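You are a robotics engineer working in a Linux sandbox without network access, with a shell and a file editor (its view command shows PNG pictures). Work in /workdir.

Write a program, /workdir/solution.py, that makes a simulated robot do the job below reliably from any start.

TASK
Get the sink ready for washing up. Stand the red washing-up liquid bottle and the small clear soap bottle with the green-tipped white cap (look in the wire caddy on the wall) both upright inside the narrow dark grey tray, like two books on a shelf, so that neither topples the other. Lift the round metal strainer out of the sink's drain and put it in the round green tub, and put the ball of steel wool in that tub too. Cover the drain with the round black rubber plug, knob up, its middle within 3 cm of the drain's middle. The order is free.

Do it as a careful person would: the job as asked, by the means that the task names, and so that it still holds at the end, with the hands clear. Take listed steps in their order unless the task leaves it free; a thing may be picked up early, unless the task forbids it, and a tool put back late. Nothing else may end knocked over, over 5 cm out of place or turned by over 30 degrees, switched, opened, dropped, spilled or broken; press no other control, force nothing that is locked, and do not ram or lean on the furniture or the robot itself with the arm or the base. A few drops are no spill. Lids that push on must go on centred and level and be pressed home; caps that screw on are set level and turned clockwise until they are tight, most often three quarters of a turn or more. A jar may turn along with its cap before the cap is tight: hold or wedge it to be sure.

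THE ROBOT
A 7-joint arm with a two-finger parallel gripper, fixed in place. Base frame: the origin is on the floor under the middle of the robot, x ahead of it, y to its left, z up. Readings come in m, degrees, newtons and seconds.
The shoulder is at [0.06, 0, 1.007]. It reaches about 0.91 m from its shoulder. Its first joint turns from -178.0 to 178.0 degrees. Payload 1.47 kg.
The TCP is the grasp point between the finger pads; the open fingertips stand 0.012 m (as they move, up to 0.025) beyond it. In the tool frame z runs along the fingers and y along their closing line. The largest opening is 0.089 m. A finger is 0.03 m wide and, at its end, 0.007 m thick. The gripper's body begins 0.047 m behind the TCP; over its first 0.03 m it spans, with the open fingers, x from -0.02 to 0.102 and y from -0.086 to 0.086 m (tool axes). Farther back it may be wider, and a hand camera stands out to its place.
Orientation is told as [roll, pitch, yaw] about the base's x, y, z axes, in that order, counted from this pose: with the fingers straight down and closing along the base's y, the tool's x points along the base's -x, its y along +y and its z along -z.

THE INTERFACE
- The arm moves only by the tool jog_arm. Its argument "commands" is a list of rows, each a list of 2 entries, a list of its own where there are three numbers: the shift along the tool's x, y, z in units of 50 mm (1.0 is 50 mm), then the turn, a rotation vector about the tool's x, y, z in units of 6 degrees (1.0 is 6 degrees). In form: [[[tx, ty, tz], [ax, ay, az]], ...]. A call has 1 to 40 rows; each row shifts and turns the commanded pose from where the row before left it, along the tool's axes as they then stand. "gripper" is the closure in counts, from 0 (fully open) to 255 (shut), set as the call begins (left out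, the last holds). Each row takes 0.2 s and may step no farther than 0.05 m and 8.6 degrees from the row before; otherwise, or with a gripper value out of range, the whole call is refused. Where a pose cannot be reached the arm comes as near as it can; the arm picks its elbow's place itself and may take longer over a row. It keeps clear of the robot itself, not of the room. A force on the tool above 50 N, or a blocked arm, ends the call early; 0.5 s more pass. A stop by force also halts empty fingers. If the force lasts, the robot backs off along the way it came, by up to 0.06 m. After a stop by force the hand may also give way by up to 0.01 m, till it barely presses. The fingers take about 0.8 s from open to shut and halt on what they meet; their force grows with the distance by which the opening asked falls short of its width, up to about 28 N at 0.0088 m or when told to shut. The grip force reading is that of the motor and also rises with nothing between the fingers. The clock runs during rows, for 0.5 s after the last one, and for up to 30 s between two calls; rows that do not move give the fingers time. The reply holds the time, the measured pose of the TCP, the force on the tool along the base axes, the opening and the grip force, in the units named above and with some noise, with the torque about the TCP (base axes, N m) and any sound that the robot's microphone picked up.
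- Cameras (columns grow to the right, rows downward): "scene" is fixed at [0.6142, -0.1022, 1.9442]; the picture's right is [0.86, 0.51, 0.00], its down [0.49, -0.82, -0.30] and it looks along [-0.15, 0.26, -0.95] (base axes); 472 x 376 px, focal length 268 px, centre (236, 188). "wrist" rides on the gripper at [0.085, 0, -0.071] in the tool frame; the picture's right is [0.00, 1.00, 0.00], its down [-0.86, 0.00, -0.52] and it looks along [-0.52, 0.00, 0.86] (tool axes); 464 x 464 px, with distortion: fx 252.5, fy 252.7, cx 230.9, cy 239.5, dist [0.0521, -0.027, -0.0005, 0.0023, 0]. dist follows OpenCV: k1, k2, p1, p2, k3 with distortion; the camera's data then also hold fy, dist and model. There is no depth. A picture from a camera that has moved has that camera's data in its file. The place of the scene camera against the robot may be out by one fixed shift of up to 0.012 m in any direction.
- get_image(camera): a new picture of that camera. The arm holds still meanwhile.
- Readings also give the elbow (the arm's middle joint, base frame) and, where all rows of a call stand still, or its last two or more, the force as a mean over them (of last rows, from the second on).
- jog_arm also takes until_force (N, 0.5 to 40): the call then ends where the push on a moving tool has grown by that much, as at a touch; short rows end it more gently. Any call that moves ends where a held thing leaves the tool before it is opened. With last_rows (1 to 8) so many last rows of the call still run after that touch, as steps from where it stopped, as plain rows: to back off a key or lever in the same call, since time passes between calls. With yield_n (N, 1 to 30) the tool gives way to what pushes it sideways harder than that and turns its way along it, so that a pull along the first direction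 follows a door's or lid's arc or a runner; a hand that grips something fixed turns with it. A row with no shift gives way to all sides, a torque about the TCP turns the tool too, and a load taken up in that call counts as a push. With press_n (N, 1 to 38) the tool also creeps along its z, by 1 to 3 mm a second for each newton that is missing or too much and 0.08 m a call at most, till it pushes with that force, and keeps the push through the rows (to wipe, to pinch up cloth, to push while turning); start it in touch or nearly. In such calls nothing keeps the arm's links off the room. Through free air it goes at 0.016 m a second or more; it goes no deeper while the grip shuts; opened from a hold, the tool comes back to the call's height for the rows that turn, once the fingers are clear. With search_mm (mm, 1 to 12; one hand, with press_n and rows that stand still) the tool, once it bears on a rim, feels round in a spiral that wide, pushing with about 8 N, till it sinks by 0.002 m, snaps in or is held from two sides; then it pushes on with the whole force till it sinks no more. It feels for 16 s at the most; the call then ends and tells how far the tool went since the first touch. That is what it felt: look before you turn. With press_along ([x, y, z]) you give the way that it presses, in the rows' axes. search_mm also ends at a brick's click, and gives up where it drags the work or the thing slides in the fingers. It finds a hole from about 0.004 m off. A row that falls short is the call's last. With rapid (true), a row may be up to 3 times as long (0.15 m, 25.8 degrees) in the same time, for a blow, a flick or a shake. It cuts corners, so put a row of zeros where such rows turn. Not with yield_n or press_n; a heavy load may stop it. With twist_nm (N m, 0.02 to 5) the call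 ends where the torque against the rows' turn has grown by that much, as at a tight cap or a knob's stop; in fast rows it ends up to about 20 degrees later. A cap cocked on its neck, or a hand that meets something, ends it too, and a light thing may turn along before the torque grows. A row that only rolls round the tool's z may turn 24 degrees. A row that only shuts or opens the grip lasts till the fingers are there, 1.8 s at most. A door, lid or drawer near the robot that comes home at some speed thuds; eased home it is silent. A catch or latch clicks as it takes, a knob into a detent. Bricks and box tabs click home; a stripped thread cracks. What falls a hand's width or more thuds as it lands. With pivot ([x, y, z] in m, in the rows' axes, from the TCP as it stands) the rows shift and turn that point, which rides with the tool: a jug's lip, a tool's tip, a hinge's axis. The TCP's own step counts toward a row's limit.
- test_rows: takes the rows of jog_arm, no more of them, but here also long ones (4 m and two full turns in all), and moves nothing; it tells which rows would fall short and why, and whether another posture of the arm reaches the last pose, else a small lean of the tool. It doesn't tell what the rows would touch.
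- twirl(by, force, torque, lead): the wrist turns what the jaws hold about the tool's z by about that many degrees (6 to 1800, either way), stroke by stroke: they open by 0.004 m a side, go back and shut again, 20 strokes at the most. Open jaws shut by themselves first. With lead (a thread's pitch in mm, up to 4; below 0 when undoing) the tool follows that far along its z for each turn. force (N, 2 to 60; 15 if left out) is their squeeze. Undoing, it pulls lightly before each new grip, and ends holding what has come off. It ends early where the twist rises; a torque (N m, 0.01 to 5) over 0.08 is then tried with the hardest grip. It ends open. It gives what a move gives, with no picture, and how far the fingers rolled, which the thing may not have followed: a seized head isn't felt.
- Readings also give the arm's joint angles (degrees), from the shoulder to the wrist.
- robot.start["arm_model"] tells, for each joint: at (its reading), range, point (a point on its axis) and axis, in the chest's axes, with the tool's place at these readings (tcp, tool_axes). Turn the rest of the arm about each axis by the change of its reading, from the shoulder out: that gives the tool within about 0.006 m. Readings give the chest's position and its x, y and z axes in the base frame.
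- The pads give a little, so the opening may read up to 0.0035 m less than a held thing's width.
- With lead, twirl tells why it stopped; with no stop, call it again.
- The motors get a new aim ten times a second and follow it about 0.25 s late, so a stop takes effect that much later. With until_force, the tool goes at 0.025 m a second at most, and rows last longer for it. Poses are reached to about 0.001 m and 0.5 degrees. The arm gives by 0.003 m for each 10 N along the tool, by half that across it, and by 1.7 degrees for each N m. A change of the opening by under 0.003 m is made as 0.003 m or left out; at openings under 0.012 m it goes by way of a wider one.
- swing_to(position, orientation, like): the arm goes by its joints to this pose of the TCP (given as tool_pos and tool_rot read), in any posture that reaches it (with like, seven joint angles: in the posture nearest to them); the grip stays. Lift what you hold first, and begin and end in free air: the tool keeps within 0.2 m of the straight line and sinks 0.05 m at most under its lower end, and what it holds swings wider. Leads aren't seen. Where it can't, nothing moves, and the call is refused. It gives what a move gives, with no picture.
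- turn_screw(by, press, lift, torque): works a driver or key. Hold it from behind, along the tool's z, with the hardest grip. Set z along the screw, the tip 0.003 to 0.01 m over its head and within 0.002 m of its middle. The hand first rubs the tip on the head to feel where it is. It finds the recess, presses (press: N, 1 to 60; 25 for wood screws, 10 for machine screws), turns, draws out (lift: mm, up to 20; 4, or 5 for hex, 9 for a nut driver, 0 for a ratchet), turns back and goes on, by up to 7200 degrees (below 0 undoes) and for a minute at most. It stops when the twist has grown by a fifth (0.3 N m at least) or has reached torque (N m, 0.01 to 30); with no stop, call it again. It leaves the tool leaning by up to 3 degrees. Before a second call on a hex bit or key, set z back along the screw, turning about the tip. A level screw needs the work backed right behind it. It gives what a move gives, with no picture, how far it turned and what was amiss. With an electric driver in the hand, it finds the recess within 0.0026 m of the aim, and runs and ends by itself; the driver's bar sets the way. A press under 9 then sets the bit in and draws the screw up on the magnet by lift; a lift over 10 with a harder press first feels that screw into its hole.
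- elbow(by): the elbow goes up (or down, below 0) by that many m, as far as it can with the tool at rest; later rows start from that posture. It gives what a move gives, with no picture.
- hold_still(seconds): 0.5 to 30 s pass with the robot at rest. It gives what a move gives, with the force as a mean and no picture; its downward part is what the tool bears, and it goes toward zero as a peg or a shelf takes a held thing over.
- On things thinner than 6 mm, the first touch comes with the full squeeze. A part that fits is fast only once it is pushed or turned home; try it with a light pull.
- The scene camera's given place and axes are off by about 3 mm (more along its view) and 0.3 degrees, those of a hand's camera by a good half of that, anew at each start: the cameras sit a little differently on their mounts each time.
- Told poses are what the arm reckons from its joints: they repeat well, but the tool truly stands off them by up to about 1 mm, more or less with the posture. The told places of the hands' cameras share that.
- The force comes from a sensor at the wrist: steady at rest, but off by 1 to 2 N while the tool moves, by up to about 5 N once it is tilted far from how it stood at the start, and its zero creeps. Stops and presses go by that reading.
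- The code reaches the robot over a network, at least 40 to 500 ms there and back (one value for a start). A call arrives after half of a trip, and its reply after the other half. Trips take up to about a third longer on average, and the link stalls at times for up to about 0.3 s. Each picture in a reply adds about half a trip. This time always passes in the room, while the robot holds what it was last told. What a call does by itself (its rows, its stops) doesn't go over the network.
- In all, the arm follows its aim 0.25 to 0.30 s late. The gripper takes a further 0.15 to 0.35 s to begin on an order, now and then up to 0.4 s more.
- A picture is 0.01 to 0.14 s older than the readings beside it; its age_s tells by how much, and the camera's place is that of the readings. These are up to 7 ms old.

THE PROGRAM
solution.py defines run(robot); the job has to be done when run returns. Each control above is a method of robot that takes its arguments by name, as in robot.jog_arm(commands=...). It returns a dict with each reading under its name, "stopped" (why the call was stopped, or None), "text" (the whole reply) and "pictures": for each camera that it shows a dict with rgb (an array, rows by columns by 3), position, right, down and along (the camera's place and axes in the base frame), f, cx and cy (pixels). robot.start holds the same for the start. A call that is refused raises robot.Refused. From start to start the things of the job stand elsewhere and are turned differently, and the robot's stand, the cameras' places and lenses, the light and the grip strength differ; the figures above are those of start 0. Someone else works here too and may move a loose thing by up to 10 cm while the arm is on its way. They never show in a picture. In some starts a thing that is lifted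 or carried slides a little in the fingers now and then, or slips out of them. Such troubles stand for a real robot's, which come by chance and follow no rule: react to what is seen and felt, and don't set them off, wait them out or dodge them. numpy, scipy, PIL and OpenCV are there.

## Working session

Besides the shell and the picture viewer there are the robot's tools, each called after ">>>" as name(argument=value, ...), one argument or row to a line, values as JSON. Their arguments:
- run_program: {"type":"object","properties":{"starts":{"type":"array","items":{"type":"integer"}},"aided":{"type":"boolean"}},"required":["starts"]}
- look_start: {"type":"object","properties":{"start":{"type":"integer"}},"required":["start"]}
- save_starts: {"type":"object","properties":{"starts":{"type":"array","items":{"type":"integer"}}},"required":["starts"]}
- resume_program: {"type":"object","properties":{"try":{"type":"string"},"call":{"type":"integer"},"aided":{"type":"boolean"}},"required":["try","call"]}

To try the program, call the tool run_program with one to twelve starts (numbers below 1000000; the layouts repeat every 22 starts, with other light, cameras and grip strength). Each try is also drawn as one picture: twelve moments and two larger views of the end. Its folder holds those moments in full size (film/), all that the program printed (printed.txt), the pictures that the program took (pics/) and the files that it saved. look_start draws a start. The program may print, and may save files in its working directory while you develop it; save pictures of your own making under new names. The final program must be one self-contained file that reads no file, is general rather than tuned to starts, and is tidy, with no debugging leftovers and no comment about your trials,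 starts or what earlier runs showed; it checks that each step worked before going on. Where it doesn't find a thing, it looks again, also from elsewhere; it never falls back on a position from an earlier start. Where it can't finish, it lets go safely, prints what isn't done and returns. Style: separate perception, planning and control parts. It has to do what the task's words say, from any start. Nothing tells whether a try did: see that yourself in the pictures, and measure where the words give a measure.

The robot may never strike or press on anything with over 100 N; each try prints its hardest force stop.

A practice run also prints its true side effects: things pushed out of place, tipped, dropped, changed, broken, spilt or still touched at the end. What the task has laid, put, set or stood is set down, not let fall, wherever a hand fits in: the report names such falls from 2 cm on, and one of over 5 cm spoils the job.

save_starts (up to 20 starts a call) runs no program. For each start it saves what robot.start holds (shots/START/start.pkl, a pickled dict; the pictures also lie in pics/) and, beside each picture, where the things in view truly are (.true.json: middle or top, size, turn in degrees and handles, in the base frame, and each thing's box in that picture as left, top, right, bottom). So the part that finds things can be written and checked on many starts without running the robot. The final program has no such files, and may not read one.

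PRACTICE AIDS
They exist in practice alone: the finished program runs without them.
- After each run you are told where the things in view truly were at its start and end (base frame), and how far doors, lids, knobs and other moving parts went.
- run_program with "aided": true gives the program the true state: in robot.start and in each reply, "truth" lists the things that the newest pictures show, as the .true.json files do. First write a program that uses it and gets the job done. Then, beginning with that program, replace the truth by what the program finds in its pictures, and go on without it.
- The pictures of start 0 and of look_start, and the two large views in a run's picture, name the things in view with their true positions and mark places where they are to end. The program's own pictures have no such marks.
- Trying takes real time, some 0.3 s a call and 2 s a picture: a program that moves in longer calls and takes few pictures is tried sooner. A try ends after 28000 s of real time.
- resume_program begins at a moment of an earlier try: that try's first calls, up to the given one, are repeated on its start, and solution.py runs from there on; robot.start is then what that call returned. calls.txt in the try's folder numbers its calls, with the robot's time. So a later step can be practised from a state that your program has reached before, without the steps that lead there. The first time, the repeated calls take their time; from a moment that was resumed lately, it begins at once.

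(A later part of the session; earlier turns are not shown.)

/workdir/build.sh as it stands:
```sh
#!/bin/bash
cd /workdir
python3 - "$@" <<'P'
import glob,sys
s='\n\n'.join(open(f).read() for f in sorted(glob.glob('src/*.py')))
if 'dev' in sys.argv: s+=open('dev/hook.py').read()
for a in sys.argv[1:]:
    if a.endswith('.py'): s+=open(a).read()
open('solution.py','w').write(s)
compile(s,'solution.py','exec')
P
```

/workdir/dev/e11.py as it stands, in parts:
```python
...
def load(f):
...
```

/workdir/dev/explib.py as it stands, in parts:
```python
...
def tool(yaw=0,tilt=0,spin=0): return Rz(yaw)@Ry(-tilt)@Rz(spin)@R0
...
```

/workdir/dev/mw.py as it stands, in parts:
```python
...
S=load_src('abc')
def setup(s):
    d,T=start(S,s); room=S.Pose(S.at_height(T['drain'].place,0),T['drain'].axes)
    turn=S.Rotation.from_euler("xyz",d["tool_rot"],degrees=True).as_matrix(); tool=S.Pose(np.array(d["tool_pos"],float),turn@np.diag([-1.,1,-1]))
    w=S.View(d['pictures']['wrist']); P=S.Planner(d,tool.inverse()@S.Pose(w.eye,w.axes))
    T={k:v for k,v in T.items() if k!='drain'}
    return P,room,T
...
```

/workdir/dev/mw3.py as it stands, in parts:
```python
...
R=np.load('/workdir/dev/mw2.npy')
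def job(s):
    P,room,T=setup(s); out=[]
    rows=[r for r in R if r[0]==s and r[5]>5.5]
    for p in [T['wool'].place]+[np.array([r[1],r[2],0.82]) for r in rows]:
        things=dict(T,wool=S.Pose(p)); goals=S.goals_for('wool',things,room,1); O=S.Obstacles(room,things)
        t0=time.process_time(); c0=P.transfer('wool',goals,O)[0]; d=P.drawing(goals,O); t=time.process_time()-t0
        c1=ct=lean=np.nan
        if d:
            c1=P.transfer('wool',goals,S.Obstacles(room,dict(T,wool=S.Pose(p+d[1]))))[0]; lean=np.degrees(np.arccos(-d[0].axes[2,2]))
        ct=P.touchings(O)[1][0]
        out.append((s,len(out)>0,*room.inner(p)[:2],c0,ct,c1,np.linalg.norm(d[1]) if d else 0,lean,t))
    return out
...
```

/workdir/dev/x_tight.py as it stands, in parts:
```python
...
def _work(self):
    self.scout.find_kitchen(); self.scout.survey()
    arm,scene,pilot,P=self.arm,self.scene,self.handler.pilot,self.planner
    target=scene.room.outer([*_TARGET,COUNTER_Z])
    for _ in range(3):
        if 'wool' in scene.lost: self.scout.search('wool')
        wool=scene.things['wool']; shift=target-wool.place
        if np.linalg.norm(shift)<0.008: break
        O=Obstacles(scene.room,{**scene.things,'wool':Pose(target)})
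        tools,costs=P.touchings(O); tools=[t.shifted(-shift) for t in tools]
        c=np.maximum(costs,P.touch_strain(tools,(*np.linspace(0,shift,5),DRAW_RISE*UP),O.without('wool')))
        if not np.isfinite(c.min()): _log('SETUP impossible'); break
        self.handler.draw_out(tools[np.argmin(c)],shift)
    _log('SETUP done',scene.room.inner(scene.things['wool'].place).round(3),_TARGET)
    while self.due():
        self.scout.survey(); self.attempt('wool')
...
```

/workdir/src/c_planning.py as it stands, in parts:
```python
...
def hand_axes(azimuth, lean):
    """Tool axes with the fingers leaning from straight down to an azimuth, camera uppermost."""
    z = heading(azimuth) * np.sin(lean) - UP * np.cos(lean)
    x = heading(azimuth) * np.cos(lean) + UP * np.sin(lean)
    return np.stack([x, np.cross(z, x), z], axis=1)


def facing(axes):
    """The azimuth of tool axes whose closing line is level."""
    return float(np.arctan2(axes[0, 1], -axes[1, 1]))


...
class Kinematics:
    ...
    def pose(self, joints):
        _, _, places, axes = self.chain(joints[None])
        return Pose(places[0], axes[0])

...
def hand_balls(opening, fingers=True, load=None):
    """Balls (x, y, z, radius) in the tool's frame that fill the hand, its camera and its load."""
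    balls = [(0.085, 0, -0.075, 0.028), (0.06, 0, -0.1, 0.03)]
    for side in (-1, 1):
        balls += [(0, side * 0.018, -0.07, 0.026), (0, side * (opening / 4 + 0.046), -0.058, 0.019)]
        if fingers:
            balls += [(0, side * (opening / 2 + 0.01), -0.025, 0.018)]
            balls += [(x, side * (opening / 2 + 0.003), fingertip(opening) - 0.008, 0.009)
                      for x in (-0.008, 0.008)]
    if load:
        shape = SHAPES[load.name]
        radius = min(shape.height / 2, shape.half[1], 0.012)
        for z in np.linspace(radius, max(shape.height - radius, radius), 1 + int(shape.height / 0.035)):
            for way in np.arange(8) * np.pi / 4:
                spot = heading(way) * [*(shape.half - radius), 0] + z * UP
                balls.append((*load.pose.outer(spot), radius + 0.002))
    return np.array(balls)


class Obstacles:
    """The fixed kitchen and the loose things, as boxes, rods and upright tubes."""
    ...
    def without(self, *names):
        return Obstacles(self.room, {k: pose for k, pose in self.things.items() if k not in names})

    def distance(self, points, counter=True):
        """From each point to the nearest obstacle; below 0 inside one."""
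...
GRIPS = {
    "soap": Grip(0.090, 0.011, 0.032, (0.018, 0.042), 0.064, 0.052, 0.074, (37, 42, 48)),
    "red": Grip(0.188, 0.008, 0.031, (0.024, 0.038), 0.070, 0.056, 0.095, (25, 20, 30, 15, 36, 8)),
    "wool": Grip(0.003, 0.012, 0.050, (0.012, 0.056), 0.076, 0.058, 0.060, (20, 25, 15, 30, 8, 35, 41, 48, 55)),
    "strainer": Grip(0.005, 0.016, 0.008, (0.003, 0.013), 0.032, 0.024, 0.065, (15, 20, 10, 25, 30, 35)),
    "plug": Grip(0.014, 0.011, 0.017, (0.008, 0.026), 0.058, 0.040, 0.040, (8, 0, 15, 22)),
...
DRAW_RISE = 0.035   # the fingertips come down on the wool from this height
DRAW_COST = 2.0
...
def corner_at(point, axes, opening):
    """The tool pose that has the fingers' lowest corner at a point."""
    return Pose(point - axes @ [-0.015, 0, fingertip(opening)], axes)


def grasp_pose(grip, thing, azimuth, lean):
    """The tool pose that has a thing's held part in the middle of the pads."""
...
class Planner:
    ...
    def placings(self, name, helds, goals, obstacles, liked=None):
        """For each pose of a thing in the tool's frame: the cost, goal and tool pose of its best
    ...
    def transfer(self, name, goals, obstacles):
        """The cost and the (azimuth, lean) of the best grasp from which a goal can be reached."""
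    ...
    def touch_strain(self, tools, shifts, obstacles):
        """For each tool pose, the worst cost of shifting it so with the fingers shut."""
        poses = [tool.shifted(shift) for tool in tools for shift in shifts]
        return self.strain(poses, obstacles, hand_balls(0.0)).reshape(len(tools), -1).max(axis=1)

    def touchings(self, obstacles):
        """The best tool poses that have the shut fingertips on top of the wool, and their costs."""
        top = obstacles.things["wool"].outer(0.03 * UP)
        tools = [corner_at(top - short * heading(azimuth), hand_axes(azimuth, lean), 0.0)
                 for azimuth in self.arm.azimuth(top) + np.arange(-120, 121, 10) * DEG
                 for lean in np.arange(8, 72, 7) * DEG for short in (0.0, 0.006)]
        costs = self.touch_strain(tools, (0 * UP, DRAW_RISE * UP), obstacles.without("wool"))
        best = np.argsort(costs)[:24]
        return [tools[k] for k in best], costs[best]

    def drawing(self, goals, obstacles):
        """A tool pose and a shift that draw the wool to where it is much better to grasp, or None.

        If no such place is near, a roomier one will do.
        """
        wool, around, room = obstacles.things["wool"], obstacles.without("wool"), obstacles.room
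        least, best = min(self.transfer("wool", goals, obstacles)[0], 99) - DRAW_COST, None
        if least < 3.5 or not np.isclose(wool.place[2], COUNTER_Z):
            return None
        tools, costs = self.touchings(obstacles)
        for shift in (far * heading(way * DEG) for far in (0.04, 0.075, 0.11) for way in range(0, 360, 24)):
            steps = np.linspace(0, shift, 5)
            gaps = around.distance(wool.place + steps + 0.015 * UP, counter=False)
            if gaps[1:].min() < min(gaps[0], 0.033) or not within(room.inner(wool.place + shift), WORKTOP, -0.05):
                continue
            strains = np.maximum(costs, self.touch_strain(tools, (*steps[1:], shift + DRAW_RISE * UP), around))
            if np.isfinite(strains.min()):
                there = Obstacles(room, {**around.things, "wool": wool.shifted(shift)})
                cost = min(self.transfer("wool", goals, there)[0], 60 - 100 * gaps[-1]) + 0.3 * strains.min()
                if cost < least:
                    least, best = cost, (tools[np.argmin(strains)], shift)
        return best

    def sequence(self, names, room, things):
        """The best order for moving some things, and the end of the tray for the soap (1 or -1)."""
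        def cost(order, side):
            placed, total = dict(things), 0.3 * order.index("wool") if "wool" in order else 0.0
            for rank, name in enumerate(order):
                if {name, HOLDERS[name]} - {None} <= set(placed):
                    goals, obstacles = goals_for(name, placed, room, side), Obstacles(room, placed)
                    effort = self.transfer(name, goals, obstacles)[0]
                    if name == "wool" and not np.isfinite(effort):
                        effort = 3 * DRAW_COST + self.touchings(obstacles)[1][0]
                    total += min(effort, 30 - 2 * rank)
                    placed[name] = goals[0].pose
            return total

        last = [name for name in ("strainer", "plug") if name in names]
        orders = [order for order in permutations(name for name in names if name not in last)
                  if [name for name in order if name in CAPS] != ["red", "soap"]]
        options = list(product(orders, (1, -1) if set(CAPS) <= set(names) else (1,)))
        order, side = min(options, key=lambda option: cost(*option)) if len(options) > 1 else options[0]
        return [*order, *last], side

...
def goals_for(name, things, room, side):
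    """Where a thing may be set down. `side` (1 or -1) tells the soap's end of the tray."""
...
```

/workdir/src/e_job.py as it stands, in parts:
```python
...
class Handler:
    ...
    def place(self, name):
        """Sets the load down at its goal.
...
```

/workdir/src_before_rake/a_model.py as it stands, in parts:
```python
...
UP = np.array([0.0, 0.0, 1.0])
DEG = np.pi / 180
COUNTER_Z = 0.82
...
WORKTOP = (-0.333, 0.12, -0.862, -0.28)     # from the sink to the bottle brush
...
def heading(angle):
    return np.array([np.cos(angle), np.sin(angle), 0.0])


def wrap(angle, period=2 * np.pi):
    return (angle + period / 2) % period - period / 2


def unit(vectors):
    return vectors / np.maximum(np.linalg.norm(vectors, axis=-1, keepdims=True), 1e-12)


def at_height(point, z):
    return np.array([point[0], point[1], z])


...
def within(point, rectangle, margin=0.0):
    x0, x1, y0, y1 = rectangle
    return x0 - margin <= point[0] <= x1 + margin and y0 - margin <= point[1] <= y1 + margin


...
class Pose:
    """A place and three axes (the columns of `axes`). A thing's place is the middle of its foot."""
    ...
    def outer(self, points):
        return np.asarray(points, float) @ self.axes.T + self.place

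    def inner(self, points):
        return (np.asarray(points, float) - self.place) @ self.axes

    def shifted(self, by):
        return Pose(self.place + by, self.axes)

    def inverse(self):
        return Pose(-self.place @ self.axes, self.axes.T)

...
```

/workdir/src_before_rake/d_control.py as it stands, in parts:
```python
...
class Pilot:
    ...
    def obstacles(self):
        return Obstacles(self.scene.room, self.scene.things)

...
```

View /workdir/view/a.png

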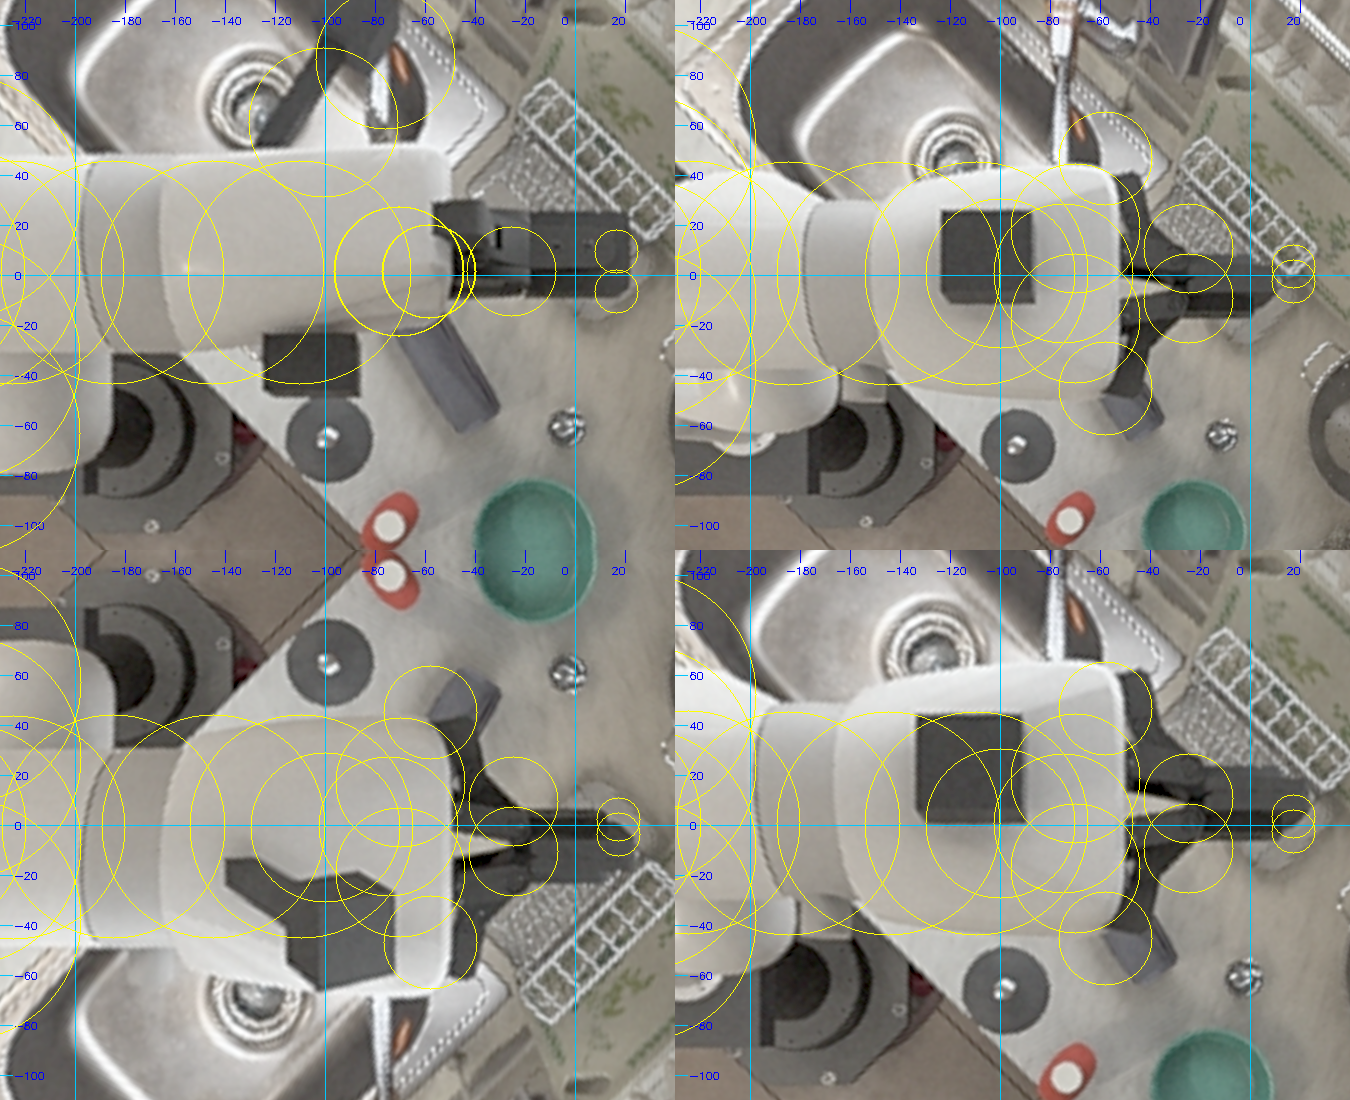

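```bash
cd /workdir; python3 - <<'E'
import re
p='src/c_planning.py'; s=open(p).read()
old='''        balls += [(0, side * 0.018, -0.07, 0.026), (0, side * (opening / 4 + 0.046), -0.058, 0.019)]
'''
new='''        balls += [(0.005, side * 0.026, -0.074, 0.029), (0.002, side * 0.022, -0.108, 0.032),   # housing
                  (-0.045, side * 0.008, -0.096, 0.02),                                         # box under it
                  (0, side * (opening / 4 + 0.044), -0.054, 0.019)]                             # knuckle
'''
assert old in s
open(p,'w').write(s.replace(old,new))
E
cat > dev/h4.py <<'E'
import sys; sys.path.insert(0,'/workdir/dev')
from mw import *
new=S.hand_balls
def old(opening,fingers=True,load=None):
    b=new(opening,fingers,load); keep=[r for r in b.tolist() if r[2] not in(-0.074,-0.108,-0.096,-0.054)]
    for side in(-1,1): keep+=[(0, side * 0.018, -0.07, 0.026), (0, side * (opening / 4 + 0.046), -0.058, 0.019)]
    return np.array(keep)
def job(s):
    P,room,T=setup(s); out=[]
    T['strainer']=S.Pose(S.at_height(room.place,S.STRAINER_SEAT_Z))
    for f in (old,new):
        S.hand_balls=f; things=dict(T); line=''
        names=['wool','soap','red','strainer','plug']
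        while names:
            order,side=P.sequence(names,room,things); n=order[0]; names.remove(n)
            g=S.goals_for(n,things,room,side); O=S.Obstacles(room,things); c,w=P.transfer(n,g,O)
            if w:
                grasp=S.grasp_pose(S.GRIPS[n],things[n],*w); _,goal,tool=P.placings(n,[grasp.inverse()@things[n]],g,O)[0]
                line+=' %s %4.1f (%4.0f,%2.0f>%2.0f)'%(n[:4],c,np.degrees(S.wrap(w[0]-room.yaw)),np.degrees(w[1]),np.degrees(np.arccos(-tool.axes[2,2])))
                things[n]=goal.pose.shifted(goal.beyond*S.heading(S.facing(tool.axes)))
            else: line+=' %s NONE'%n; things[n]=g[0].pose
        out.append(line)
    return '%2d'%s+out[0]+'\n  '+out[1]
if __name__=='__main__':
    with Pool(2) as Q:
        for l in Q.map(job,range(22),1): print(l)
E
time python3 dev/h4.py
```

```text
 0 wool  2.3 ( -88,25>17) soap  1.7 (  41,48>48) red  0.1 ( -81,25>25) stra  1.2 (   9,10>10) plug  0.0 ( -52, 8> 8)
   wool  2.7 ( -88,20>17) soap  1.7 (  41,48>48) red  0.1 ( -81,25>25) stra  1.6 (   9,10>10) plug  0.0 ( -52, 8> 8)
 1 wool  2.3 ( -91,30>24) soap  1.7 (  18,48>48) red  0.1 ( -89,25>25) stra  1.3 (   5,15>15) plug  0.0 ( -50, 8> 8)
   soap  1.7 (  18,48>48) red  0.1 ( -89,25>25) wool  2.5 ( -21,25>24) stra  1.6 (   5,15>15) plug  0.0 ( -50, 8> 8)
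 2 soap  1.9 (  44,48>48) red  0.0 ( -63,25>25) wool  2.4 ( -46,25>24) stra  1.3 (  -0,15>15) plug  0.0 ( -60, 8> 8)
   soap  1.9 (  44,48>48) red  0.0 ( -63,25>25) wool  2.7 ( -46,25>24) stra  1.6 (  -0,15>15) plug  0.0 ( -60, 8> 8)
 3 wool  2.7 ( -89,41>30) soap  1.5 (  43,48>48) red  0.2 (   1,25>25) stra  1.4 (  -0,15>15) plug  0.0 ( -61, 8> 8)
   wool  3.0 ( -89,41>30) soap  1.5 (  43,48>48) red  0.2 (   1,25>25) stra  1.8 (  -0,15>15) plug  0.0 ( -61, 8> 8)
 4 wool  2.9 ( -81,25>30) soap  1.5 (  27,42>42) red  0.1 ( -91,25>25) stra  1.6 (  15,20>20) plug  0.0 ( -44, 8> 8)
   wool  4.0 ( -81,25>30) soap  1.5 (  27,42>42) red  0.1 ( -91,25>25) stra  2.0 (   5,20>20) plug  0.0 ( -44, 8> 8)
 5 wool  2.8 ( -70,25>10) soap  1.7 (  22,48>48) red  0.2 ( -24,25>25) stra  1.2 (  11,10>10) plug  0.0 ( -51, 8> 8)
   wool  3.2 ( -70,25>10) soap  1.7 (  22,48>48) red  0.2 ( -24,25>25) stra  1.6 (  11,10>10) plug  0.0 ( -51, 8> 8)
 6 wool NONE soap  1.7 (  24,48>48) red  0.2 (-116,25>25) stra  2.1 ( -40,25>25) plug  0.0 ( -52, 8> 8)
   soap  1.7 (  24,48>48) red  0.2 (-116,25>25) wool  5.8 (  -6,48>36) stra  2.5 ( -40,25>25) plug  0.0 ( -52, 8> 8)
 7 wool  2.3 ( -95,20>17) soap  1.7 (  38,48>48) red  0.0 ( -77,25>25) stra  1.2 (   6,10>10) plug  0.0 ( -45, 8> 8)
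   wool  2.8 ( -85,15>17) soap  1.7 (  38,48>48) red  0.0 ( -77,25>25) stra  1.6 (   6,10>10) plug  0.0 ( -45, 8> 8)
 8 wool  2.3 (  33,20>10) soap  1.7 (  21,48>48) red  0.1 ( -81,25>25) stra  1.2 (  23,10>10) plug  0.1 ( -28, 0> 0)
   wool  2.7 (  33,20>17) soap  1.7 (  21,48>48) red  0.1 ( -81,25>25) stra  1.6 (  23,10>10) plug  0.1 ( -28, 0> 0)
 9 wool  1.8 (  11,20>10) soap  1.6 (  16,48>48) red  0.1 ( -33,25>25) stra  1.2 (  17,10>10) plug  0.1 ( -41, 0> 0)
   wool  2.1 (  11,20>17) soap  1.6 (  16,48>48) red  0.1 ( -33,25>25) stra  1.6 (  17,10>10) plug  0.1 ( -41, 0> 0)
10 soap  1.5 (  35,48>48) red  0.1 ( -91,25>25) wool  2.7 ( -65,55>10) stra  1.2 (  17,10>10) plug  0.1 ( -54, 0> 0)
   soap  1.5 (  35,48>48) red  0.1 ( -91,25>25) wool  3.0 ( -65,55>17) stra  1.6 (  17,10>10) plug  0.1 ( -54, 0> 0)
11 wool  2.5 (-102, 8>17) soap  1.8 (  22,48>48) red  0.0 ( -40,25>25) stra  1.3 (  11,10>10) plug  0.0 ( -53, 8> 8)
   wool  3.3 ( -92, 8>17) soap  1.8 (  22,48>48) red  0.0 ( -40,25>25) stra  1.6 (  11,10>10) plug  0.0 ( -53, 8> 8)
12 wool  2.1 ( -94,20>24) soap  1.9 (  48,48>48) red  0.1 ( -34,25>25) stra  1.3 (   6,15>15) plug  0.0 ( -52, 8> 8)
   wool  3.6 ( -84,15>24) soap  1.9 (  48,48>48) red  0.1 ( -34,25>25) stra  1.6 (   6,15>15) plug  0.0 ( -52, 8> 8)
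13 wool  2.9 ( -98,41>17) soap  1.7 (  22,48>48) red  0.0 ( -86,25>25) stra  1.2 (  11,10>10) plug  0.0 ( -58, 8> 8)
   wool  3.2 (-108,35>17) soap  1.7 (  22,48>48) red  0.0 ( -86,25>25) stra  1.6 (  11,10>10) plug  0.0 ( -58, 8> 8)
14 soap  2.3 (  48,42>42) red  0.1 ( -88,25>25) wool  1.8 ( -78,20>17) stra  1.2 (   6,10>10) plug  0.0 ( -54, 8> 8)
   soap  2.2 (  38,37>37) red  0.1 ( -78,25>25) wool  2.5 ( -58,20>17) stra  1.6 (   6,10>10) plug  0.0 ( -54, 8> 8)
15 soap  1.6 (  28,48>48) red  0.0 ( -70,25>25) wool  3.2 ( -68,30>36) stra  1.8 (  15,20>20) plug  0.0 ( -43, 8> 8)
   soap  1.6 (  28,48>48) red  0.0 ( -70,25>25) wool  3.4 ( -68,30>36) stra  2.2 (   5,20>20) plug  0.0 ( -43, 8> 8)
16 wool  2.4 ( -78,25>17) soap  1.5 (  24,42>42) red  0.1 ( -97,25>25) stra  1.3 (  -0,10>10) plug  0.0 ( -55, 8> 8)
   wool  3.9 ( -58,20>17) soap  1.5 (  24,42>42) red  0.1 ( -97,25>25) stra  1.6 (  -0,10>10) plug  0.0 ( -55, 8> 8)
17 wool  4.1 ( -81,25>24) soap  1.7 (  18,48>48) red  0.1 ( -89,25>25) stra  1.3 (   5,15>15) plug  0.0 ( -60, 8> 8)
   wool  5.0 ( -71,20>24) soap  1.7 (  18,48>48) red  0.1 ( -89,25>25) stra  1.6 (   5,15>15) plug  0.0 ( -60, 8> 8)
18 soap  1.7 (  28,48>48) red  0.0 ( -70,25>25) wool  2.2 ( -94,20>30) stra  1.5 (   6,15>15) plug  0.0 ( -58, 8> 8)
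   soap  1.7 (  28,48>48) red  0.0 ( -70,25>25) wool  2.5 ( -94,20>30) stra  1.8 (   6,15>15) plug  0.0 ( -58, 8> 8)
19 soap  1.5 (  24,42>42) red  0.0 ( -70,25>25) wool  3.0 ( -86,30>30) stra  1.5 (  -0,20>20) plug  0.0 ( -61, 8> 8)
   soap  1.5 (  24,42>42) red  0.0 ( -70,25>25) wool  3.3 ( -86,30>30) stra  2.0 (  -0,20>20) plug  0.0 ( -61, 8> 8)
20 wool  1.9 (-112,20>10) soap  1.7 (  22,48>48) red  0.1 ( -92,25>25) stra  1.2 (  11,10>10) plug  0.1 ( -92, 8> 8)
   wool  2.5 (-112,15>10) soap  1.7 (  22,48>48) red  0.1 ( -92,25>25) stra  1.6 (  11,10>10) plug  0.1 ( -92, 8> 8)
21 soap  1.6 (  17,48>48) red  0.2 (-108,30>30) wool  3.8 (   2,48>36) stra  1.5 (  15,20>20) plug  0.0 ( -43, 8> 8)
   soap  1.6 (  17,48>48) red  0.2 (-108,30>30) wool  4.2 (   2,48>36) stra  2.0 (   5,20>20) plug  0.0 ( -43, 8> 8)
real	2m41.752s
user	5m14.204s
sys	0m3.906s
```

```bash
cd /workdir; python3 - <<'E'
p='src/c_planning.py'; s=open(p).read()
old=s[s.index("    def touchings(self"):s.index("    def sequence(self")]
new='''    def touchings(self, obstacles):
        """The best tool poses that have the shut fingertips on top of the wool, and the least cost."""
        top = obstacles.things["wool"].outer(0.03 * UP)
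        tools = [corner_at(top, hand_axes(azimuth, lean), 0.0) for lean in np.arange(8, 72, 7) * DEG
                 for azimuth in self.arm.azimuth(top) + np.arange(-120, 121, 10) * DEG]
        costs = self.touch_strain(tools, (0 * UP, DRAW_RISE * UP), obstacles.without("wool"))
        return [tools[k] for k in np.argsort(costs)[:16]], costs.min()

    def drawing(self, goals, obstacles):
        """A tool pose and a shift that draw the wool to where it is much better to grasp, or None.

        If no such place is near, a roomier one will do. The fingertips bear behind the wool's
        middle where they can, so that it doesn't tip.
        """
        wool, around, room = obstacles.things["wool"], obstacles.without("wool"), obstacles.room
        least, best = min(self.transfer("wool", goals, obstacles)[0], 99) - DRAW_COST, None
        if least < 5 or not np.isclose(wool.place[2], COUNTER_Z):
            return None
        touchings, lags = self.touchings(obstacles)[0], np.array([0.007, 0.001])
        for shift in (far * heading(way * DEG) for far in (0.04, 0.075, 0.11) for way in range(0, 360, 24)):
            steps = np.linspace(0, shift, 5)
            gaps = around.distance(wool.place + steps + 0.015 * UP, counter=False)
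            if gaps[1:].min() < min(gaps[0], 0.033) or not within(room.inner(wool.place + shift), WORKTOP, -0.05):
                continue
            tools = [tool.shifted(-lag * unit(shift)) for lag in lags for tool in touchings]
            strains = self.touch_strain(tools, (*steps, *(steps[[0, -1]] + DRAW_RISE * UP)), around)
            strains -= np.repeat(500 * lags, len(touchings))
            if np.isfinite(strains.min()):
                there = Obstacles(room, {**around.things, "wool": wool.shifted(shift)})
                cost = min(self.transfer("wool", goals, there)[0], 60 - 100 * gaps[-1]) + 0.3 * strains.min()
                if cost < least:
                    least, best = cost, (tools[np.argmin(strains)], shift)
        return best

'''
s=s.replace(old,new)
s=s.replace("strains -= np.repeat(500 * lags, len(touchings))","strains += np.repeat(500 * (lags.max() - lags), len(touchings))")
s=s.replace("effort = 3 * DRAW_COST + self.touchings(obstacles)[1][0]","effort = 4 * DRAW_COST + self.touchings(obstacles)[1]")
open(p,'w').write(s)
p='dev/mw3.py'; s=open(p).read(); s=s.replace("P.touchings(O)[1][0]","P.touchings(O)[1]"); open(p,'w').write(s)
p='dev/x_tight.py'; s=open(p).read()
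s=s.replace("tools,costs=P.touchings(O); tools=[t.shifted(-shift) for t in tools]","tools,costs=P.touchings(O); tools=[t.shifted(-shift-0.006*unit(shift)) for t in tools]")
s=s.replace("c=np.maximum(costs,P.touch_strain(tools,(*np.linspace(0,shift,5),DRAW_RISE*UP),O.without('wool')))","c=P.touch_strain(tools,(*np.linspace(0,shift,5),DRAW_RISE*UP,shift+DRAW_RISE*UP),O.without('wool'))")
open(p,'w').write(s)
E
python3 -c "
import numpy as np; R=np.load('dev/mw2.npy'); print(R.shape,(R[:,5]>5.5).sum(),np.isinf(R[:,5]).sum())"; cat dev/mw2.py; time timeout 570 python3 dev/mw3.py
```

```text
(220, 9) 85 64
import sys; sys.path.insert(0,'/workdir/dev')
from mw import *
def job(s):
    P,room,T=setup(s); rng=np.random.default_rng(s); out=[]
    free=S.Obstacles(room,T).without('wool')
    while len(out)<int(sys.argv[1]):
        p=T['wool'].place+rng.uniform(0.05,0.1)*S.heading(rng.uniform(0,6.283))
        if free.distance(p[None]+0.015*S.UP,counter=False)[0]<0.032: continue
        things=dict(T,wool=S.Pose(p)); goals=S.goals_for('wool',things,room,1); O=S.Obstacles(room,things)
        c0,_=P.best_grasp('wool',goals,O,[(0,0)])
        cs=[np.nan]*3
        if c0>3:
            cs=[P.best_grasp('wool',goals,O,k)[0] for k in ([(-14,0),(14,0)],[(0,0.012)],[(-14,0.012),(14,0.012)])]
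        out.append((s,*p[:2],*room.inner(p)[:2],c0,*cs))
    return out
if __name__=='__main__':
    with Pool(2) as Q: R=np.array(sum(Q.map(job,range(22)),[]))
    np.save('/workdir/dev/mw2.npy',R); c=R[:,5]
    print(len(R),'plain<=3',(c<=3).sum(),'<=5',(c<=5).sum(),'finite',np.isfinite(c).sum())
    bad=R[~np.isfinite(c)]
    print('roll',np.isfinite(bad[:,6]).sum(),'short',np.isfinite(bad[:,7]).sum(),'both',np.isfinite(bad[:,8]).sum(),'any',np.isfinite(bad[:,6:9]).any(axis=1).sum(),'of',len(bad))
    for r in bad: print(r[[0,3,4,6,7,8]].round(3))
home [2.7 3.3 inf 3.  4.  3.2 inf 2.8 2.7 2.1 4.4 3.3 3.6 3.2 3.4 6.7 3.9 5.  3.2 4.1 2.5 inf] drawn 3
85 inf 69 solved 48 cpu 5.621433028611764 12.123363551999986
[ 5.     1.    -0.025 -0.764    inf    inf    nan  0.       nan  2.016]
[ 5.     1.    -0.041 -0.784    inf  3.565    inf  0.075 29.     3.184]
[ 5.     1.    -0.015 -0.753    inf    inf    nan  0.       nan  2.07 ]
[ 5.     1.    -0.044 -0.821    inf    inf    nan  0.       nan  1.793]
[ 6.     1.    -0.016 -0.7      inf  2.287    inf  0.04  36.     3.602]
[ 6.     1.    -0.027 -0.746    inf  2.834    inf  0.04  57.     3.269]
[ 6.     1.    -0.01  -0.698    inf  2.595    inf  0.04  36.     2.932]
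[ 7.     1.     0.001 -0.711    inf  3.925    inf  0.04  29.     2.953]
[ 9.     1.     0.027 -0.701    inf    inf    nan  0.       nan  2.013]
[13.     1.    -0.032 -0.8      inf    inf    nan  0.       nan  1.543]
[13.     1.    -0.002 -0.73     inf    inf    nan  0.       nan  2.147]
[15.     1.    -0.013 -0.735    inf  3.128    nan  0.       nan  2.114]
[15.     1.     0.025 -0.668    inf  1.922    inf  0.04  43.     2.941]
[15.     1.     0.026 -0.685    inf  2.732    inf  0.04  64.     2.697]
[15.     1.     0.025 -0.683    inf  2.954    nan  0.       nan  2.025]
[15.     1.     0.025 -0.672    inf    inf    nan  0.       nan  2.141]
[16.     1.    -0.008 -0.742    inf    inf    nan  0.       nan  2.09 ]
[21.     1.     0.025 -0.612    inf  2.577    inf  0.075 36.     2.748]
[21.     1.     0.034 -0.667    inf    inf    nan  0.       nan  1.873]
[21.     1.     0.007 -0.611    inf    inf    nan  0.       nan  1.798]
[21.     1.     0.025 -0.657    inf    inf    nan  0.       nan  1.98 ]
after [2.1 2.2 2.2 2.2 2.2 2.3 2.3 2.3 2.4 2.6 2.6 2.6 2.6 2.7 2.8 2.8 2.8 2.9 3.1 3.1 3.2 3.2 3.2 3.3 3.3 3.4 3.4 3.5 3.5 3.5 3.6 3.7 4.2 4.2 4.4 4.4 4.4 4.5 4.6
 4.6 4.8 4.8 4.9 4.9 5.  5.1 5.8 6.4 7.5 inf inf inf inf inf inf inf inf nan nan nan nan nan nan nan nan nan nan nan nan nan nan nan nan nan nan nan nan nan
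 nan nan nan nan nan nan nan]
finite [[4.3, nan], [6.7, nan], [8.1, nan], [7.9, nan], [8.2, 5.8], [6.4, nan], [6.1, nan], [7.3, nan], [6.0, nan], [9.4, nan], [8.7, nan], [10.3, nan], [6.2, nan], [5.9, nan], [6.5, nan], [5.9, nan]]
leans [15. 15. 22. 22. 22. 29. 29. 29. 29. 29. 29. 29. 29. 29. 29. 29. 29. 29. 29. 29. 29. 29. 36. 36. 36. 36. 36. 36. 36. 36. 36. 36. 36. 36. 36. 36. 36. 43. 43.
 43. 43. 43. 43. 50. 50. 50. 57. 57. 57. 57. 57. 57. 57. 57. 64. 64. 64. nan nan nan nan nan nan nan nan nan nan nan nan nan nan nan nan nan nan nan nan nan
 nan nan nan nan nan nan nan]
real	4m56.887s
user	9m9.959s
sys	0m10.326s
```

```bash
cd /workdir; ./build.sh dev dev/x_tight.py; echo ok
```

```text
ok
```

>>> run_program(
  starts=[0,7,2,11,15],
  aided=true,
)

```text
start 0: the program ran to its end; ended at 107 s after 53 calls; force stops 0; side effects: none; picture: runs/031_start0/film.png
truly, at the start (base frame, m): washing-up liquid bottle middle [0.597, -0.158, 0.921], turned 51.0 degrees; door tray top [0.648, 0.053, 0.824], turned -58.0 degrees; dish soap bottle middle [0.497, 0.647, 0.995], turned -84.0 degrees; drain strainer middle [0.389, 0.456, 0.629], turned -45.0 degrees; small plastic tub middle [0.772, -0.182, 0.852], turned -46.0 degrees; steel scourer middle [0.82, -0.042, 0.835], turned -45.0 degrees; sink plug middle [0.514, -0.056, 0.835], turned -74.0 degrees; plug hole top [0.389, 0.456, 0.654], turned -45.0 degrees; cap of the red washing-up liquid bottle middle [0.597, -0.158, 1.018], turned 51.0 degrees; storage tray middle [0.648, 0.053, 0.861], turned -58.0 degrees
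truly, at the end (base frame, m): washing-up liquid bottle middle [0.597, -0.158, 0.921], turned 51.0 degrees; door tray top [0.648, 0.053, 0.824], turned -58.0 degrees; dish soap bottle middle [0.497, 0.647, 0.995], turned -84.0 degrees; drain strainer middle [0.389, 0.456, 0.629], turned -45.0 degrees; small plastic tub middle [0.772, -0.182, 0.852], turned -46.0 degrees; steel scourer middle [0.795, -0.183, 0.839], turned -17.0 degrees; sink plug middle [0.514, -0.056, 0.835], turned -74.0 degrees; plug hole top [0.389, 0.456, 0.654], turned -45.0 degrees; bottle brush middle [0.905, -0.297, 0.852], turned 45.0 degrees; cap of the red washing-up liquid bottle middle [0.597, -0.158, 1.018], turned 51.0 degrees; top drawer of the right unit middle [0.84, -0.15, 0.702], slid to 0.0 (shut 0.0, open 0.455); colander middle [1.033, -0.041, 0.882], turned -46.0 degrees; storage tray middle [0.648, 0.053, 0.861], turned -58.0 degrees; wire utensil holder middle [0.809, 0.212, 0.935], turned -45.0 degrees
truly, parts that move: swivel spout turns from 41 (shut) to 0 (open) degrees: 41 at the start, 41 to 41 on the way, 41 at the end; mixer lever turns from 0 (shut) to 24 (open) degrees: -0 at the start, -0 to -0 on the way, -0 at the end; top drawer of the right unit slides from 0 (shut) to 455 (open) mm: 0 at the start, 0 to 0 on the way, 0 at the end

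start 7: the program ran to its end; ended at 125 s after 59 calls; force stops 0; side effects: none; picture: runs/031_start7/film.png
truly, at the start (base frame, m): washing-up liquid bottle middle [0.281, -0.521, 0.921], turned 85.0 degrees; door tray top [0.509, -0.439, 0.824], turned 119.0 degrees; dish soap bottle middle [0.76, 0.102, 0.995], turned -85.0 degrees; drain strainer middle [0.547, 0.047, 0.629], turned -90.0 degrees; small plastic tub middle [0.308, -0.699, 0.852], turned 26.0 degrees; steel scourer middle [0.483, -0.615, 0.835], turned 163.0 degrees; sink plug middle [0.338, -0.39, 0.835], turned 102.0 degrees; plug hole top [0.547, 0.047, 0.654], turned -90.0 degrees; rubber band end middle [0.629, -0.184, 0.985]; rubber band middle [0.666, -0.12, 1.026]; rubber band middle [0.669, -0.117, 1.025]; swivel spout middle [0.626, -0.157, 0.958], turned to 41.0 degrees (shut 41.0, open 0.0); rubber band middle [0.674, -0.113, 1.025]; microfibre towel middle [0.73, -0.227, 1.189], its own corners [[0.743, -0.171, 1.033], [0.744, -0.28, 1.072], [0.718, -0.268, 1.079], [0.717, -0.197, 1.063]], 6% lying open; rubber band middle [0.677, -0.11, 1.025]; rubber band middle [0.68, -0.107, 1.025]
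truly, at the end (base frame, m): washing-up liquid bottle middle [0.281, -0.521, 0.921], turned 85.0 degrees; door tray top [0.509, -0.439, 0.824], turned 119.0 degrees; dish soap bottle middle [0.76, 0.102, 0.995], turned -85.0 degrees; drain strainer middle [0.547, 0.047, 0.629], turned -90.0 degrees; small plastic tub middle [0.308, -0.699, 0.852], turned 26.0 degrees; steel scourer middle [0.319, -0.728, 0.839], turned -178.0 degrees; sink plug middle [0.338, -0.39, 0.835], turned 102.0 degrees; plug hole top [0.547, 0.047, 0.654], turned -90.0 degrees; bottle brush middle [0.38, -0.85, 0.852], turned 0.0 degrees; cap of the red washing-up liquid bottle middle [0.281, -0.521, 1.018], turned 85.0 degrees; colander middle [0.65, -0.76, 0.882], turned -90.0 degrees; storage tray middle [0.509, -0.439, 0.861], turned 119.0 degrees
truly, parts that move: swivel spout turns from 41 (shut) to 0 (open) degrees: 41 at the start, 41 to 41 on the way, 41 at the end; mixer lever turns from 0 (shut) to 24 (open) degrees: -0 at the start, -0 to -0 on the way, -0 at the end

start 2: the program ran to its end; ended at 76 s after 41 calls; force stops 0; side effects: none; picture: runs/031_start2/film.png
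truly, at the start (base frame, m): washing-up liquid bottle middle [0.357, -0.571, 0.921], turned 89.0 degrees; door tray top [0.475, -0.449, 0.824], turned 114.0 degrees; dish soap bottle middle [0.745, 0.05, 0.995], turned -90.0 degrees; drain strainer middle [0.547, -0.003, 0.629], turned -90.0 degrees; small plastic tub middle [0.317, -0.722, 0.852], turned -18.0 degrees; steel scourer middle [0.5, -0.66, 0.835], turned -90.0 degrees; sink plug middle [0.316, -0.446, 0.835], turned -85.0 degrees; plug hole top [0.547, -0.003, 0.654], turned -90.0 degrees; cap of the red washing-up liquid bottle middle [0.357, -0.571, 1.018], turned 89.0 degrees; rubber band end middle [0.629, -0.234, 0.985]; rubber band middle [0.666, -0.17, 1.026]; microfibre towel middle [0.73, -0.277, 1.189], its own corners [[0.743, -0.221, 1.033], [0.744, -0.33, 1.072], [0.718, -0.318, 1.079], [0.717, -0.247, 1.063]], 6% lying open; rubber band middle [0.669, -0.167, 1.025]; swivel spout middle [0.626, -0.207, 0.958], turned to 41.0 degrees (shut 41.0, open 0.0); rubber band middle [0.674, -0.163, 1.025]; rubber band middle [0.677, -0.16, 1.025]
truly, at the end (base frame, m): washing-up liquid bottle middle [0.357, -0.571, 0.921], turned 89.0 degrees; door tray top [0.475, -0.449, 0.824], turned 114.0 degrees; dish soap bottle middle [0.745, 0.05, 0.995], turned -90.0 degrees; drain strainer middle [0.547, -0.003, 0.629], turned -90.0 degrees; small plastic tub middle [0.317, -0.722, 0.852], turned -18.0 degrees; steel scourer middle [0.334, -0.753, 0.839], turned -73.0 degrees; sink plug middle [0.316, -0.446, 0.835], turned -85.0 degrees; plug hole top [0.547, -0.003, 0.654], turned -90.0 degrees; bottle brush middle [0.38, -0.9, 0.852], turned 0.0 degrees; cap of the red washing-up liquid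 bottle middle [0.357, -0.571, 1.018], turned 89.0 degrees; colander middle [0.65, -0.81, 0.882], turned -90.0 degrees; storage tray middle [0.475, -0.449, 0.861], turned 114.0 degrees; wire utensil holder middle [0.672, -0.472, 0.935], turned -90.0 degrees
truly, parts that move: swivel spout turns from 41 (shut) to 0 (open) degrees: 41 at the start, 41 to 41 on the way, 41 at the end; filter tap knob turns from 0 (shut) to 90 (open) degrees: -0 at the start, -0 to -0 on the way, -0 at the end; mixer lever turns from 0 (shut) to 24 (open) degrees: -0 at the start, -0 to -0 on the way, -0 at the end; top drawer of the right unit slides from 0 (shut) to 455 (open) mm: 0 at the start, 0 to 0 on the way, 0 at the end

start 11: the program ran to its end; ended at 134 s after 64 calls; force stops 0; side effects: none; picture: runs/031_start11/film.png
truly, at the start (base frame, m): washing-up liquid bottle middle [0.348, -0.492, 0.921], turned -55.0 degrees; door tray top [0.479, -0.387, 0.824], turned 100.0 degrees; dish soap bottle middle [0.745, 0.15, 0.995], turned -90.0 degrees; drain strainer middle [0.547, 0.097, 0.629], turned -90.0 degrees; small plastic tub middle [0.38, -0.64, 0.852], turned -90.0 degrees; steel scourer middle [0.5, -0.56, 0.835], turned -90.0 degrees; sink plug middle [0.313, -0.341, 0.835], turned -110.0 degrees; plug hole top [0.547, 0.097, 0.654], turned -90.0 degrees; rubber band middle [0.666, -0.07, 1.026]; rubber band middle [0.669, -0.067, 1.025]; mixer lever middle [0.7, -0.04, 1.071], turned to -0.0 degrees (shut 0.0, open 24.0); rubber band middle [0.674, -0.063, 1.025]; rubber band middle [0.677, -0.06, 1.025]; rubber band middle [0.68, -0.057, 1.025]; rubber band middle [0.683, -0.055, 1.024]; rubber band end middle [0.629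, -0.134, 0.985]
truly, at the end (base frame, m): washing-up liquid bottle middle [0.348, -0.492, 0.921], turned -55.0 degrees; door tray top [0.479, -0.387, 0.824], turned 100.0 degrees; dish soap bottle middle [0.745, 0.15, 0.995], turned -90.0 degrees; drain strainer middle [0.547, 0.097, 0.629], turned -90.0 degrees; small plastic tub middle [0.38, -0.64, 0.852], turned -90.0 degrees; steel scourer middle [0.403, -0.66, 0.839], turned -11.0 degrees; sink plug middle [0.313, -0.341, 0.835], turned -110.0 degrees; plug hole top [0.547, 0.097, 0.654], turned -90.0 degrees; bottle brush middle [0.38, -0.8, 0.852], turned 0.0 degrees; cap of the red washing-up liquid bottle middle [0.348, -0.492, 1.018], turned -55.0 degrees; colander middle [0.65, -0.71, 0.882], turned -90.0 degrees; storage tray middle [0.479, -0.387, 0.861], turned 100.0 degrees; wire utensil holder middle [0.672, -0.372, 0.935], turned -90.0 degrees
truly, parts that move: mixer lever turns from 0 (shut) to 24 (open) degrees: -0 at the start, -0 to -0 on the way, -0 at the end; swivel spout turns from 41 (shut) to 0 (open) degrees: 41 at the start, 41 to 41 on the way, 41 at the end

start 15: the program ran to its end; ended at 133 s after 60 calls; force stops 0; side effects: none; picture: runs/031_start15/film.png
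truly, at the start (base frame, m): washing-up liquid bottle middle [0.365, -0.519, 0.921], turned 79.0 degrees; door tray top [0.608, -0.4, 0.824], turned -65.0 degrees; dish soap bottle middle [0.852, 0.113, 0.995], turned 20.0 degrees; drain strainer middle [0.647, 0.047, 0.629], turned -90.0 degrees; small plastic tub middle [0.451, -0.701, 0.852], turned -62.0 degrees; steel scourer middle [0.6, -0.61, 0.835], turned -90.0 degrees; sink plug middle [0.406, -0.327, 0.836], turned 12.0 degrees; plug hole top [0.647, 0.047, 0.654], turned -90.0 degrees
truly, at the end (base frame, m): washing-up liquid bottle middle [0.365, -0.519, 0.921], turned 79.0 degrees; door tray top [0.608, -0.4, 0.824], turned -65.0 degrees; dish soap bottle middle [0.852, 0.113, 0.995], turned 20.0 degrees; drain strainer middle [0.647, 0.047, 0.629], turned -90.0 degrees; small plastic tub middle [0.451, -0.701, 0.852], turned -62.0 degrees; steel scourer middle [0.455, -0.699, 0.839], turned -29.0 degrees; sink plug middle [0.406, -0.327, 0.836], turned 12.0 degrees; plug hole top [0.647, 0.047, 0.654], turned -90.0 degrees; bottle brush middle [0.48, -0.85, 0.852], turned 0.0 degrees; cap of the red washing-up liquid bottle middle [0.365, -0.519, 1.018], turned 79.0 degrees; colander middle [0.75, -0.76, 0.882], turned -90.0 degrees; storage tray middle [0.608, -0.4, 0.861], turned -65.0 degrees; wire utensil holder middle [0.772, -0.422, 0.935], turned -90.0 degrees
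truly, parts that move: swivel spout turns from 41 (shut) to 0 (open) degrees: 41 at the start, 41 to 41 on the way, 41 at the end; filter tap knob turns from 0 (shut) to 90 (open) degrees: -0 at the start, -0 to -0 on the way, -0 at the end; mixer lever turns from 0 (shut) to 24 (open) degrees: -0 at the start, -0 to -0 on the way, -0 at the end; top drawer of the right unit slides from 0 (shut) to 455 (open) mm: 0 at the start, 0 to 0 on the way, 0 at the end
```

```bash
cd /workdir; for r in runs/031_*; do echo == $r; grep "DRAWN\|SETUP\|TRUTH\|grasp\|SETBACK\|END\|EXC" $r/log.txt | cut -c1-150; done
```

```text
== runs/031_start0
  30.1    TRUTH wool [0.82, -0.042, 0.835] -> [0.896, -0.082, 0.835] yaw -45.0 -43.0 tilt 0
  36.0 DRAWN az -71 lean 36 shift [ 0.024 -0.088  0.   ] now [-0.024 -0.741  0.82 ]
  36.0 SETUP done [-0.024 -0.741  0.82 ] (-0.026, -0.745)
  66.0    TRUTH wool [0.896, -0.082, 0.835] -> [0.839, -0.042, 0.835] yaw -43.0 -44.0 tilt 0
  73.8 DRAWN az -91 lean 57 shift [-0.012  0.074  0.   ] now [-0.034 -0.67   0.82 ]
  81.8 grasp wool az -88 lean 30 err 1.0 -0.6 -0.0
 107.0 END cpu 13 undone [] {'wool': 1}
== runs/031_start11
  30.9    TRUTH wool [0.501, -0.561, 0.835] -> [0.579, -0.553, 0.835] yaw -90.0 -90.0 tilt 0
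  38.5 DRAWN az -86 lean 29 shift [0.089 0.013 0.   ] now [ 0.023 -0.651  0.82 ]
  51.5    TRUTH wool [0.58, -0.551, 0.835] -> [0.587, -0.544, 0.835] yaw -90.0 -90.0 tilt 0
  58.0 DRAWN az -76 lean 36 shift [0.009 0.008 0.   ] now [ 0.032 -0.642  0.82 ]
  58.0 SETUP done [ 0.032 -0.642  0.82 ] (0.032, -0.643)
  89.9    TRUTH wool [0.588, -0.543, 0.835] -> [0.492, -0.565, 0.835] yaw -90.0 -90.0 tilt 1
  97.2 DRAWN az -77 lean 36 shift [-0.108 -0.022  0.   ] now [-0.067 -0.662  0.82 ]
 105.7 grasp wool az -103 lean 8 err -2.9 -5.4 -0.0
 134.0 END cpu 13 undone [] {'wool': 1}
== runs/031_start15
  30.5    TRUTH wool [0.6, -0.61, 0.835] -> [0.648, -0.558, 0.835] yaw -90.0 -91.0 tilt 0
  37.1 DRAWN az -63 lean 29 shift [0.054 0.064 0.   ] now [-0.001 -0.605  0.82 ]
  51.1    TRUTH wool [0.649, -0.556, 0.835] -> [0.649, -0.547, 0.835] yaw -91.0 -91.0 tilt 0
  57.8 DRAWN az -63 lean 29 shift [0.002 0.01  0.   ] now [-0.001 -0.597  0.82 ]
  57.8 SETUP done [-0.001 -0.597  0.82 ] (0.001, -0.595)
  85.3    TRUTH wool [0.65, -0.546, 0.835] -> [0.571, -0.606, 0.835] yaw -91.0 -90.0 tilt 0
  91.7 DRAWN az -63 lean 29 shift [-0.089 -0.064  0.   ] now [-0.082 -0.656  0.82 ]
 101.1 grasp wool az -80 lean 30 err 1.9 -2.5 -0.0
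 132.3 END cpu 8 undone [] {'wool': 1}
== runs/031_start2
  28.1    TRUTH wool [0.5, -0.66, 0.835] -> [0.531, -0.605, 0.835] yaw -90.0 -91.0 tilt 0
  34.3 DRAWN az -82 lean 29 shift [0.033 0.063 0.   ] now [-0.018 -0.6    0.82 ]
  34.3 SETUP done [-0.018 -0.6    0.82 ] (-0.02, -0.593)
  47.7 grasp wool az -62 lean 15 err -4.0 1.0 -0.0
  75.7 END cpu 4 undone [] {'wool': 1}
== runs/031_start7
  29.9    TRUTH wool [0.483, -0.616, 0.835] -> [0.534, -0.603, 0.835] yaw 163.0 163.0 tilt 0
  36.2 DRAWN az -78 lean 29 shift [0.093 0.029 0.   ] now [-0.013 -0.647  0.82 ]
  51.4    TRUTH wool [0.534, -0.603, 0.835] -> [0.573, -0.589, 0.835] yaw 163.0 162.0 tilt 0
  57.6 DRAWN az -68 lean 29 shift [0.043 0.018 0.   ] now [ 0.027 -0.631  0.82 ]
  57.6 SETUP done [ 0.027 -0.631  0.82 ] (0.03, -0.629)
  74.6    TRUTH wool [0.573, -0.587, 0.835] -> [0.524, -0.596, 0.835] yaw 162.0 163.0 tilt 0
  76.6    TRUTH wool [0.524, -0.596, 0.835] -> [0.492, -0.602, 0.835] yaw 163.0 164.0 tilt 0
  87.0 DRAWN az -68 lean 29 shift [-0.108 -0.023  0.   ] now [-0.054 -0.646  0.82 ]
  96.3 grasp wool az -94 lean 15 err 0.9 3.8 -0.0
 124.5 END cpu 10 undone [] {'wool': 1}
```

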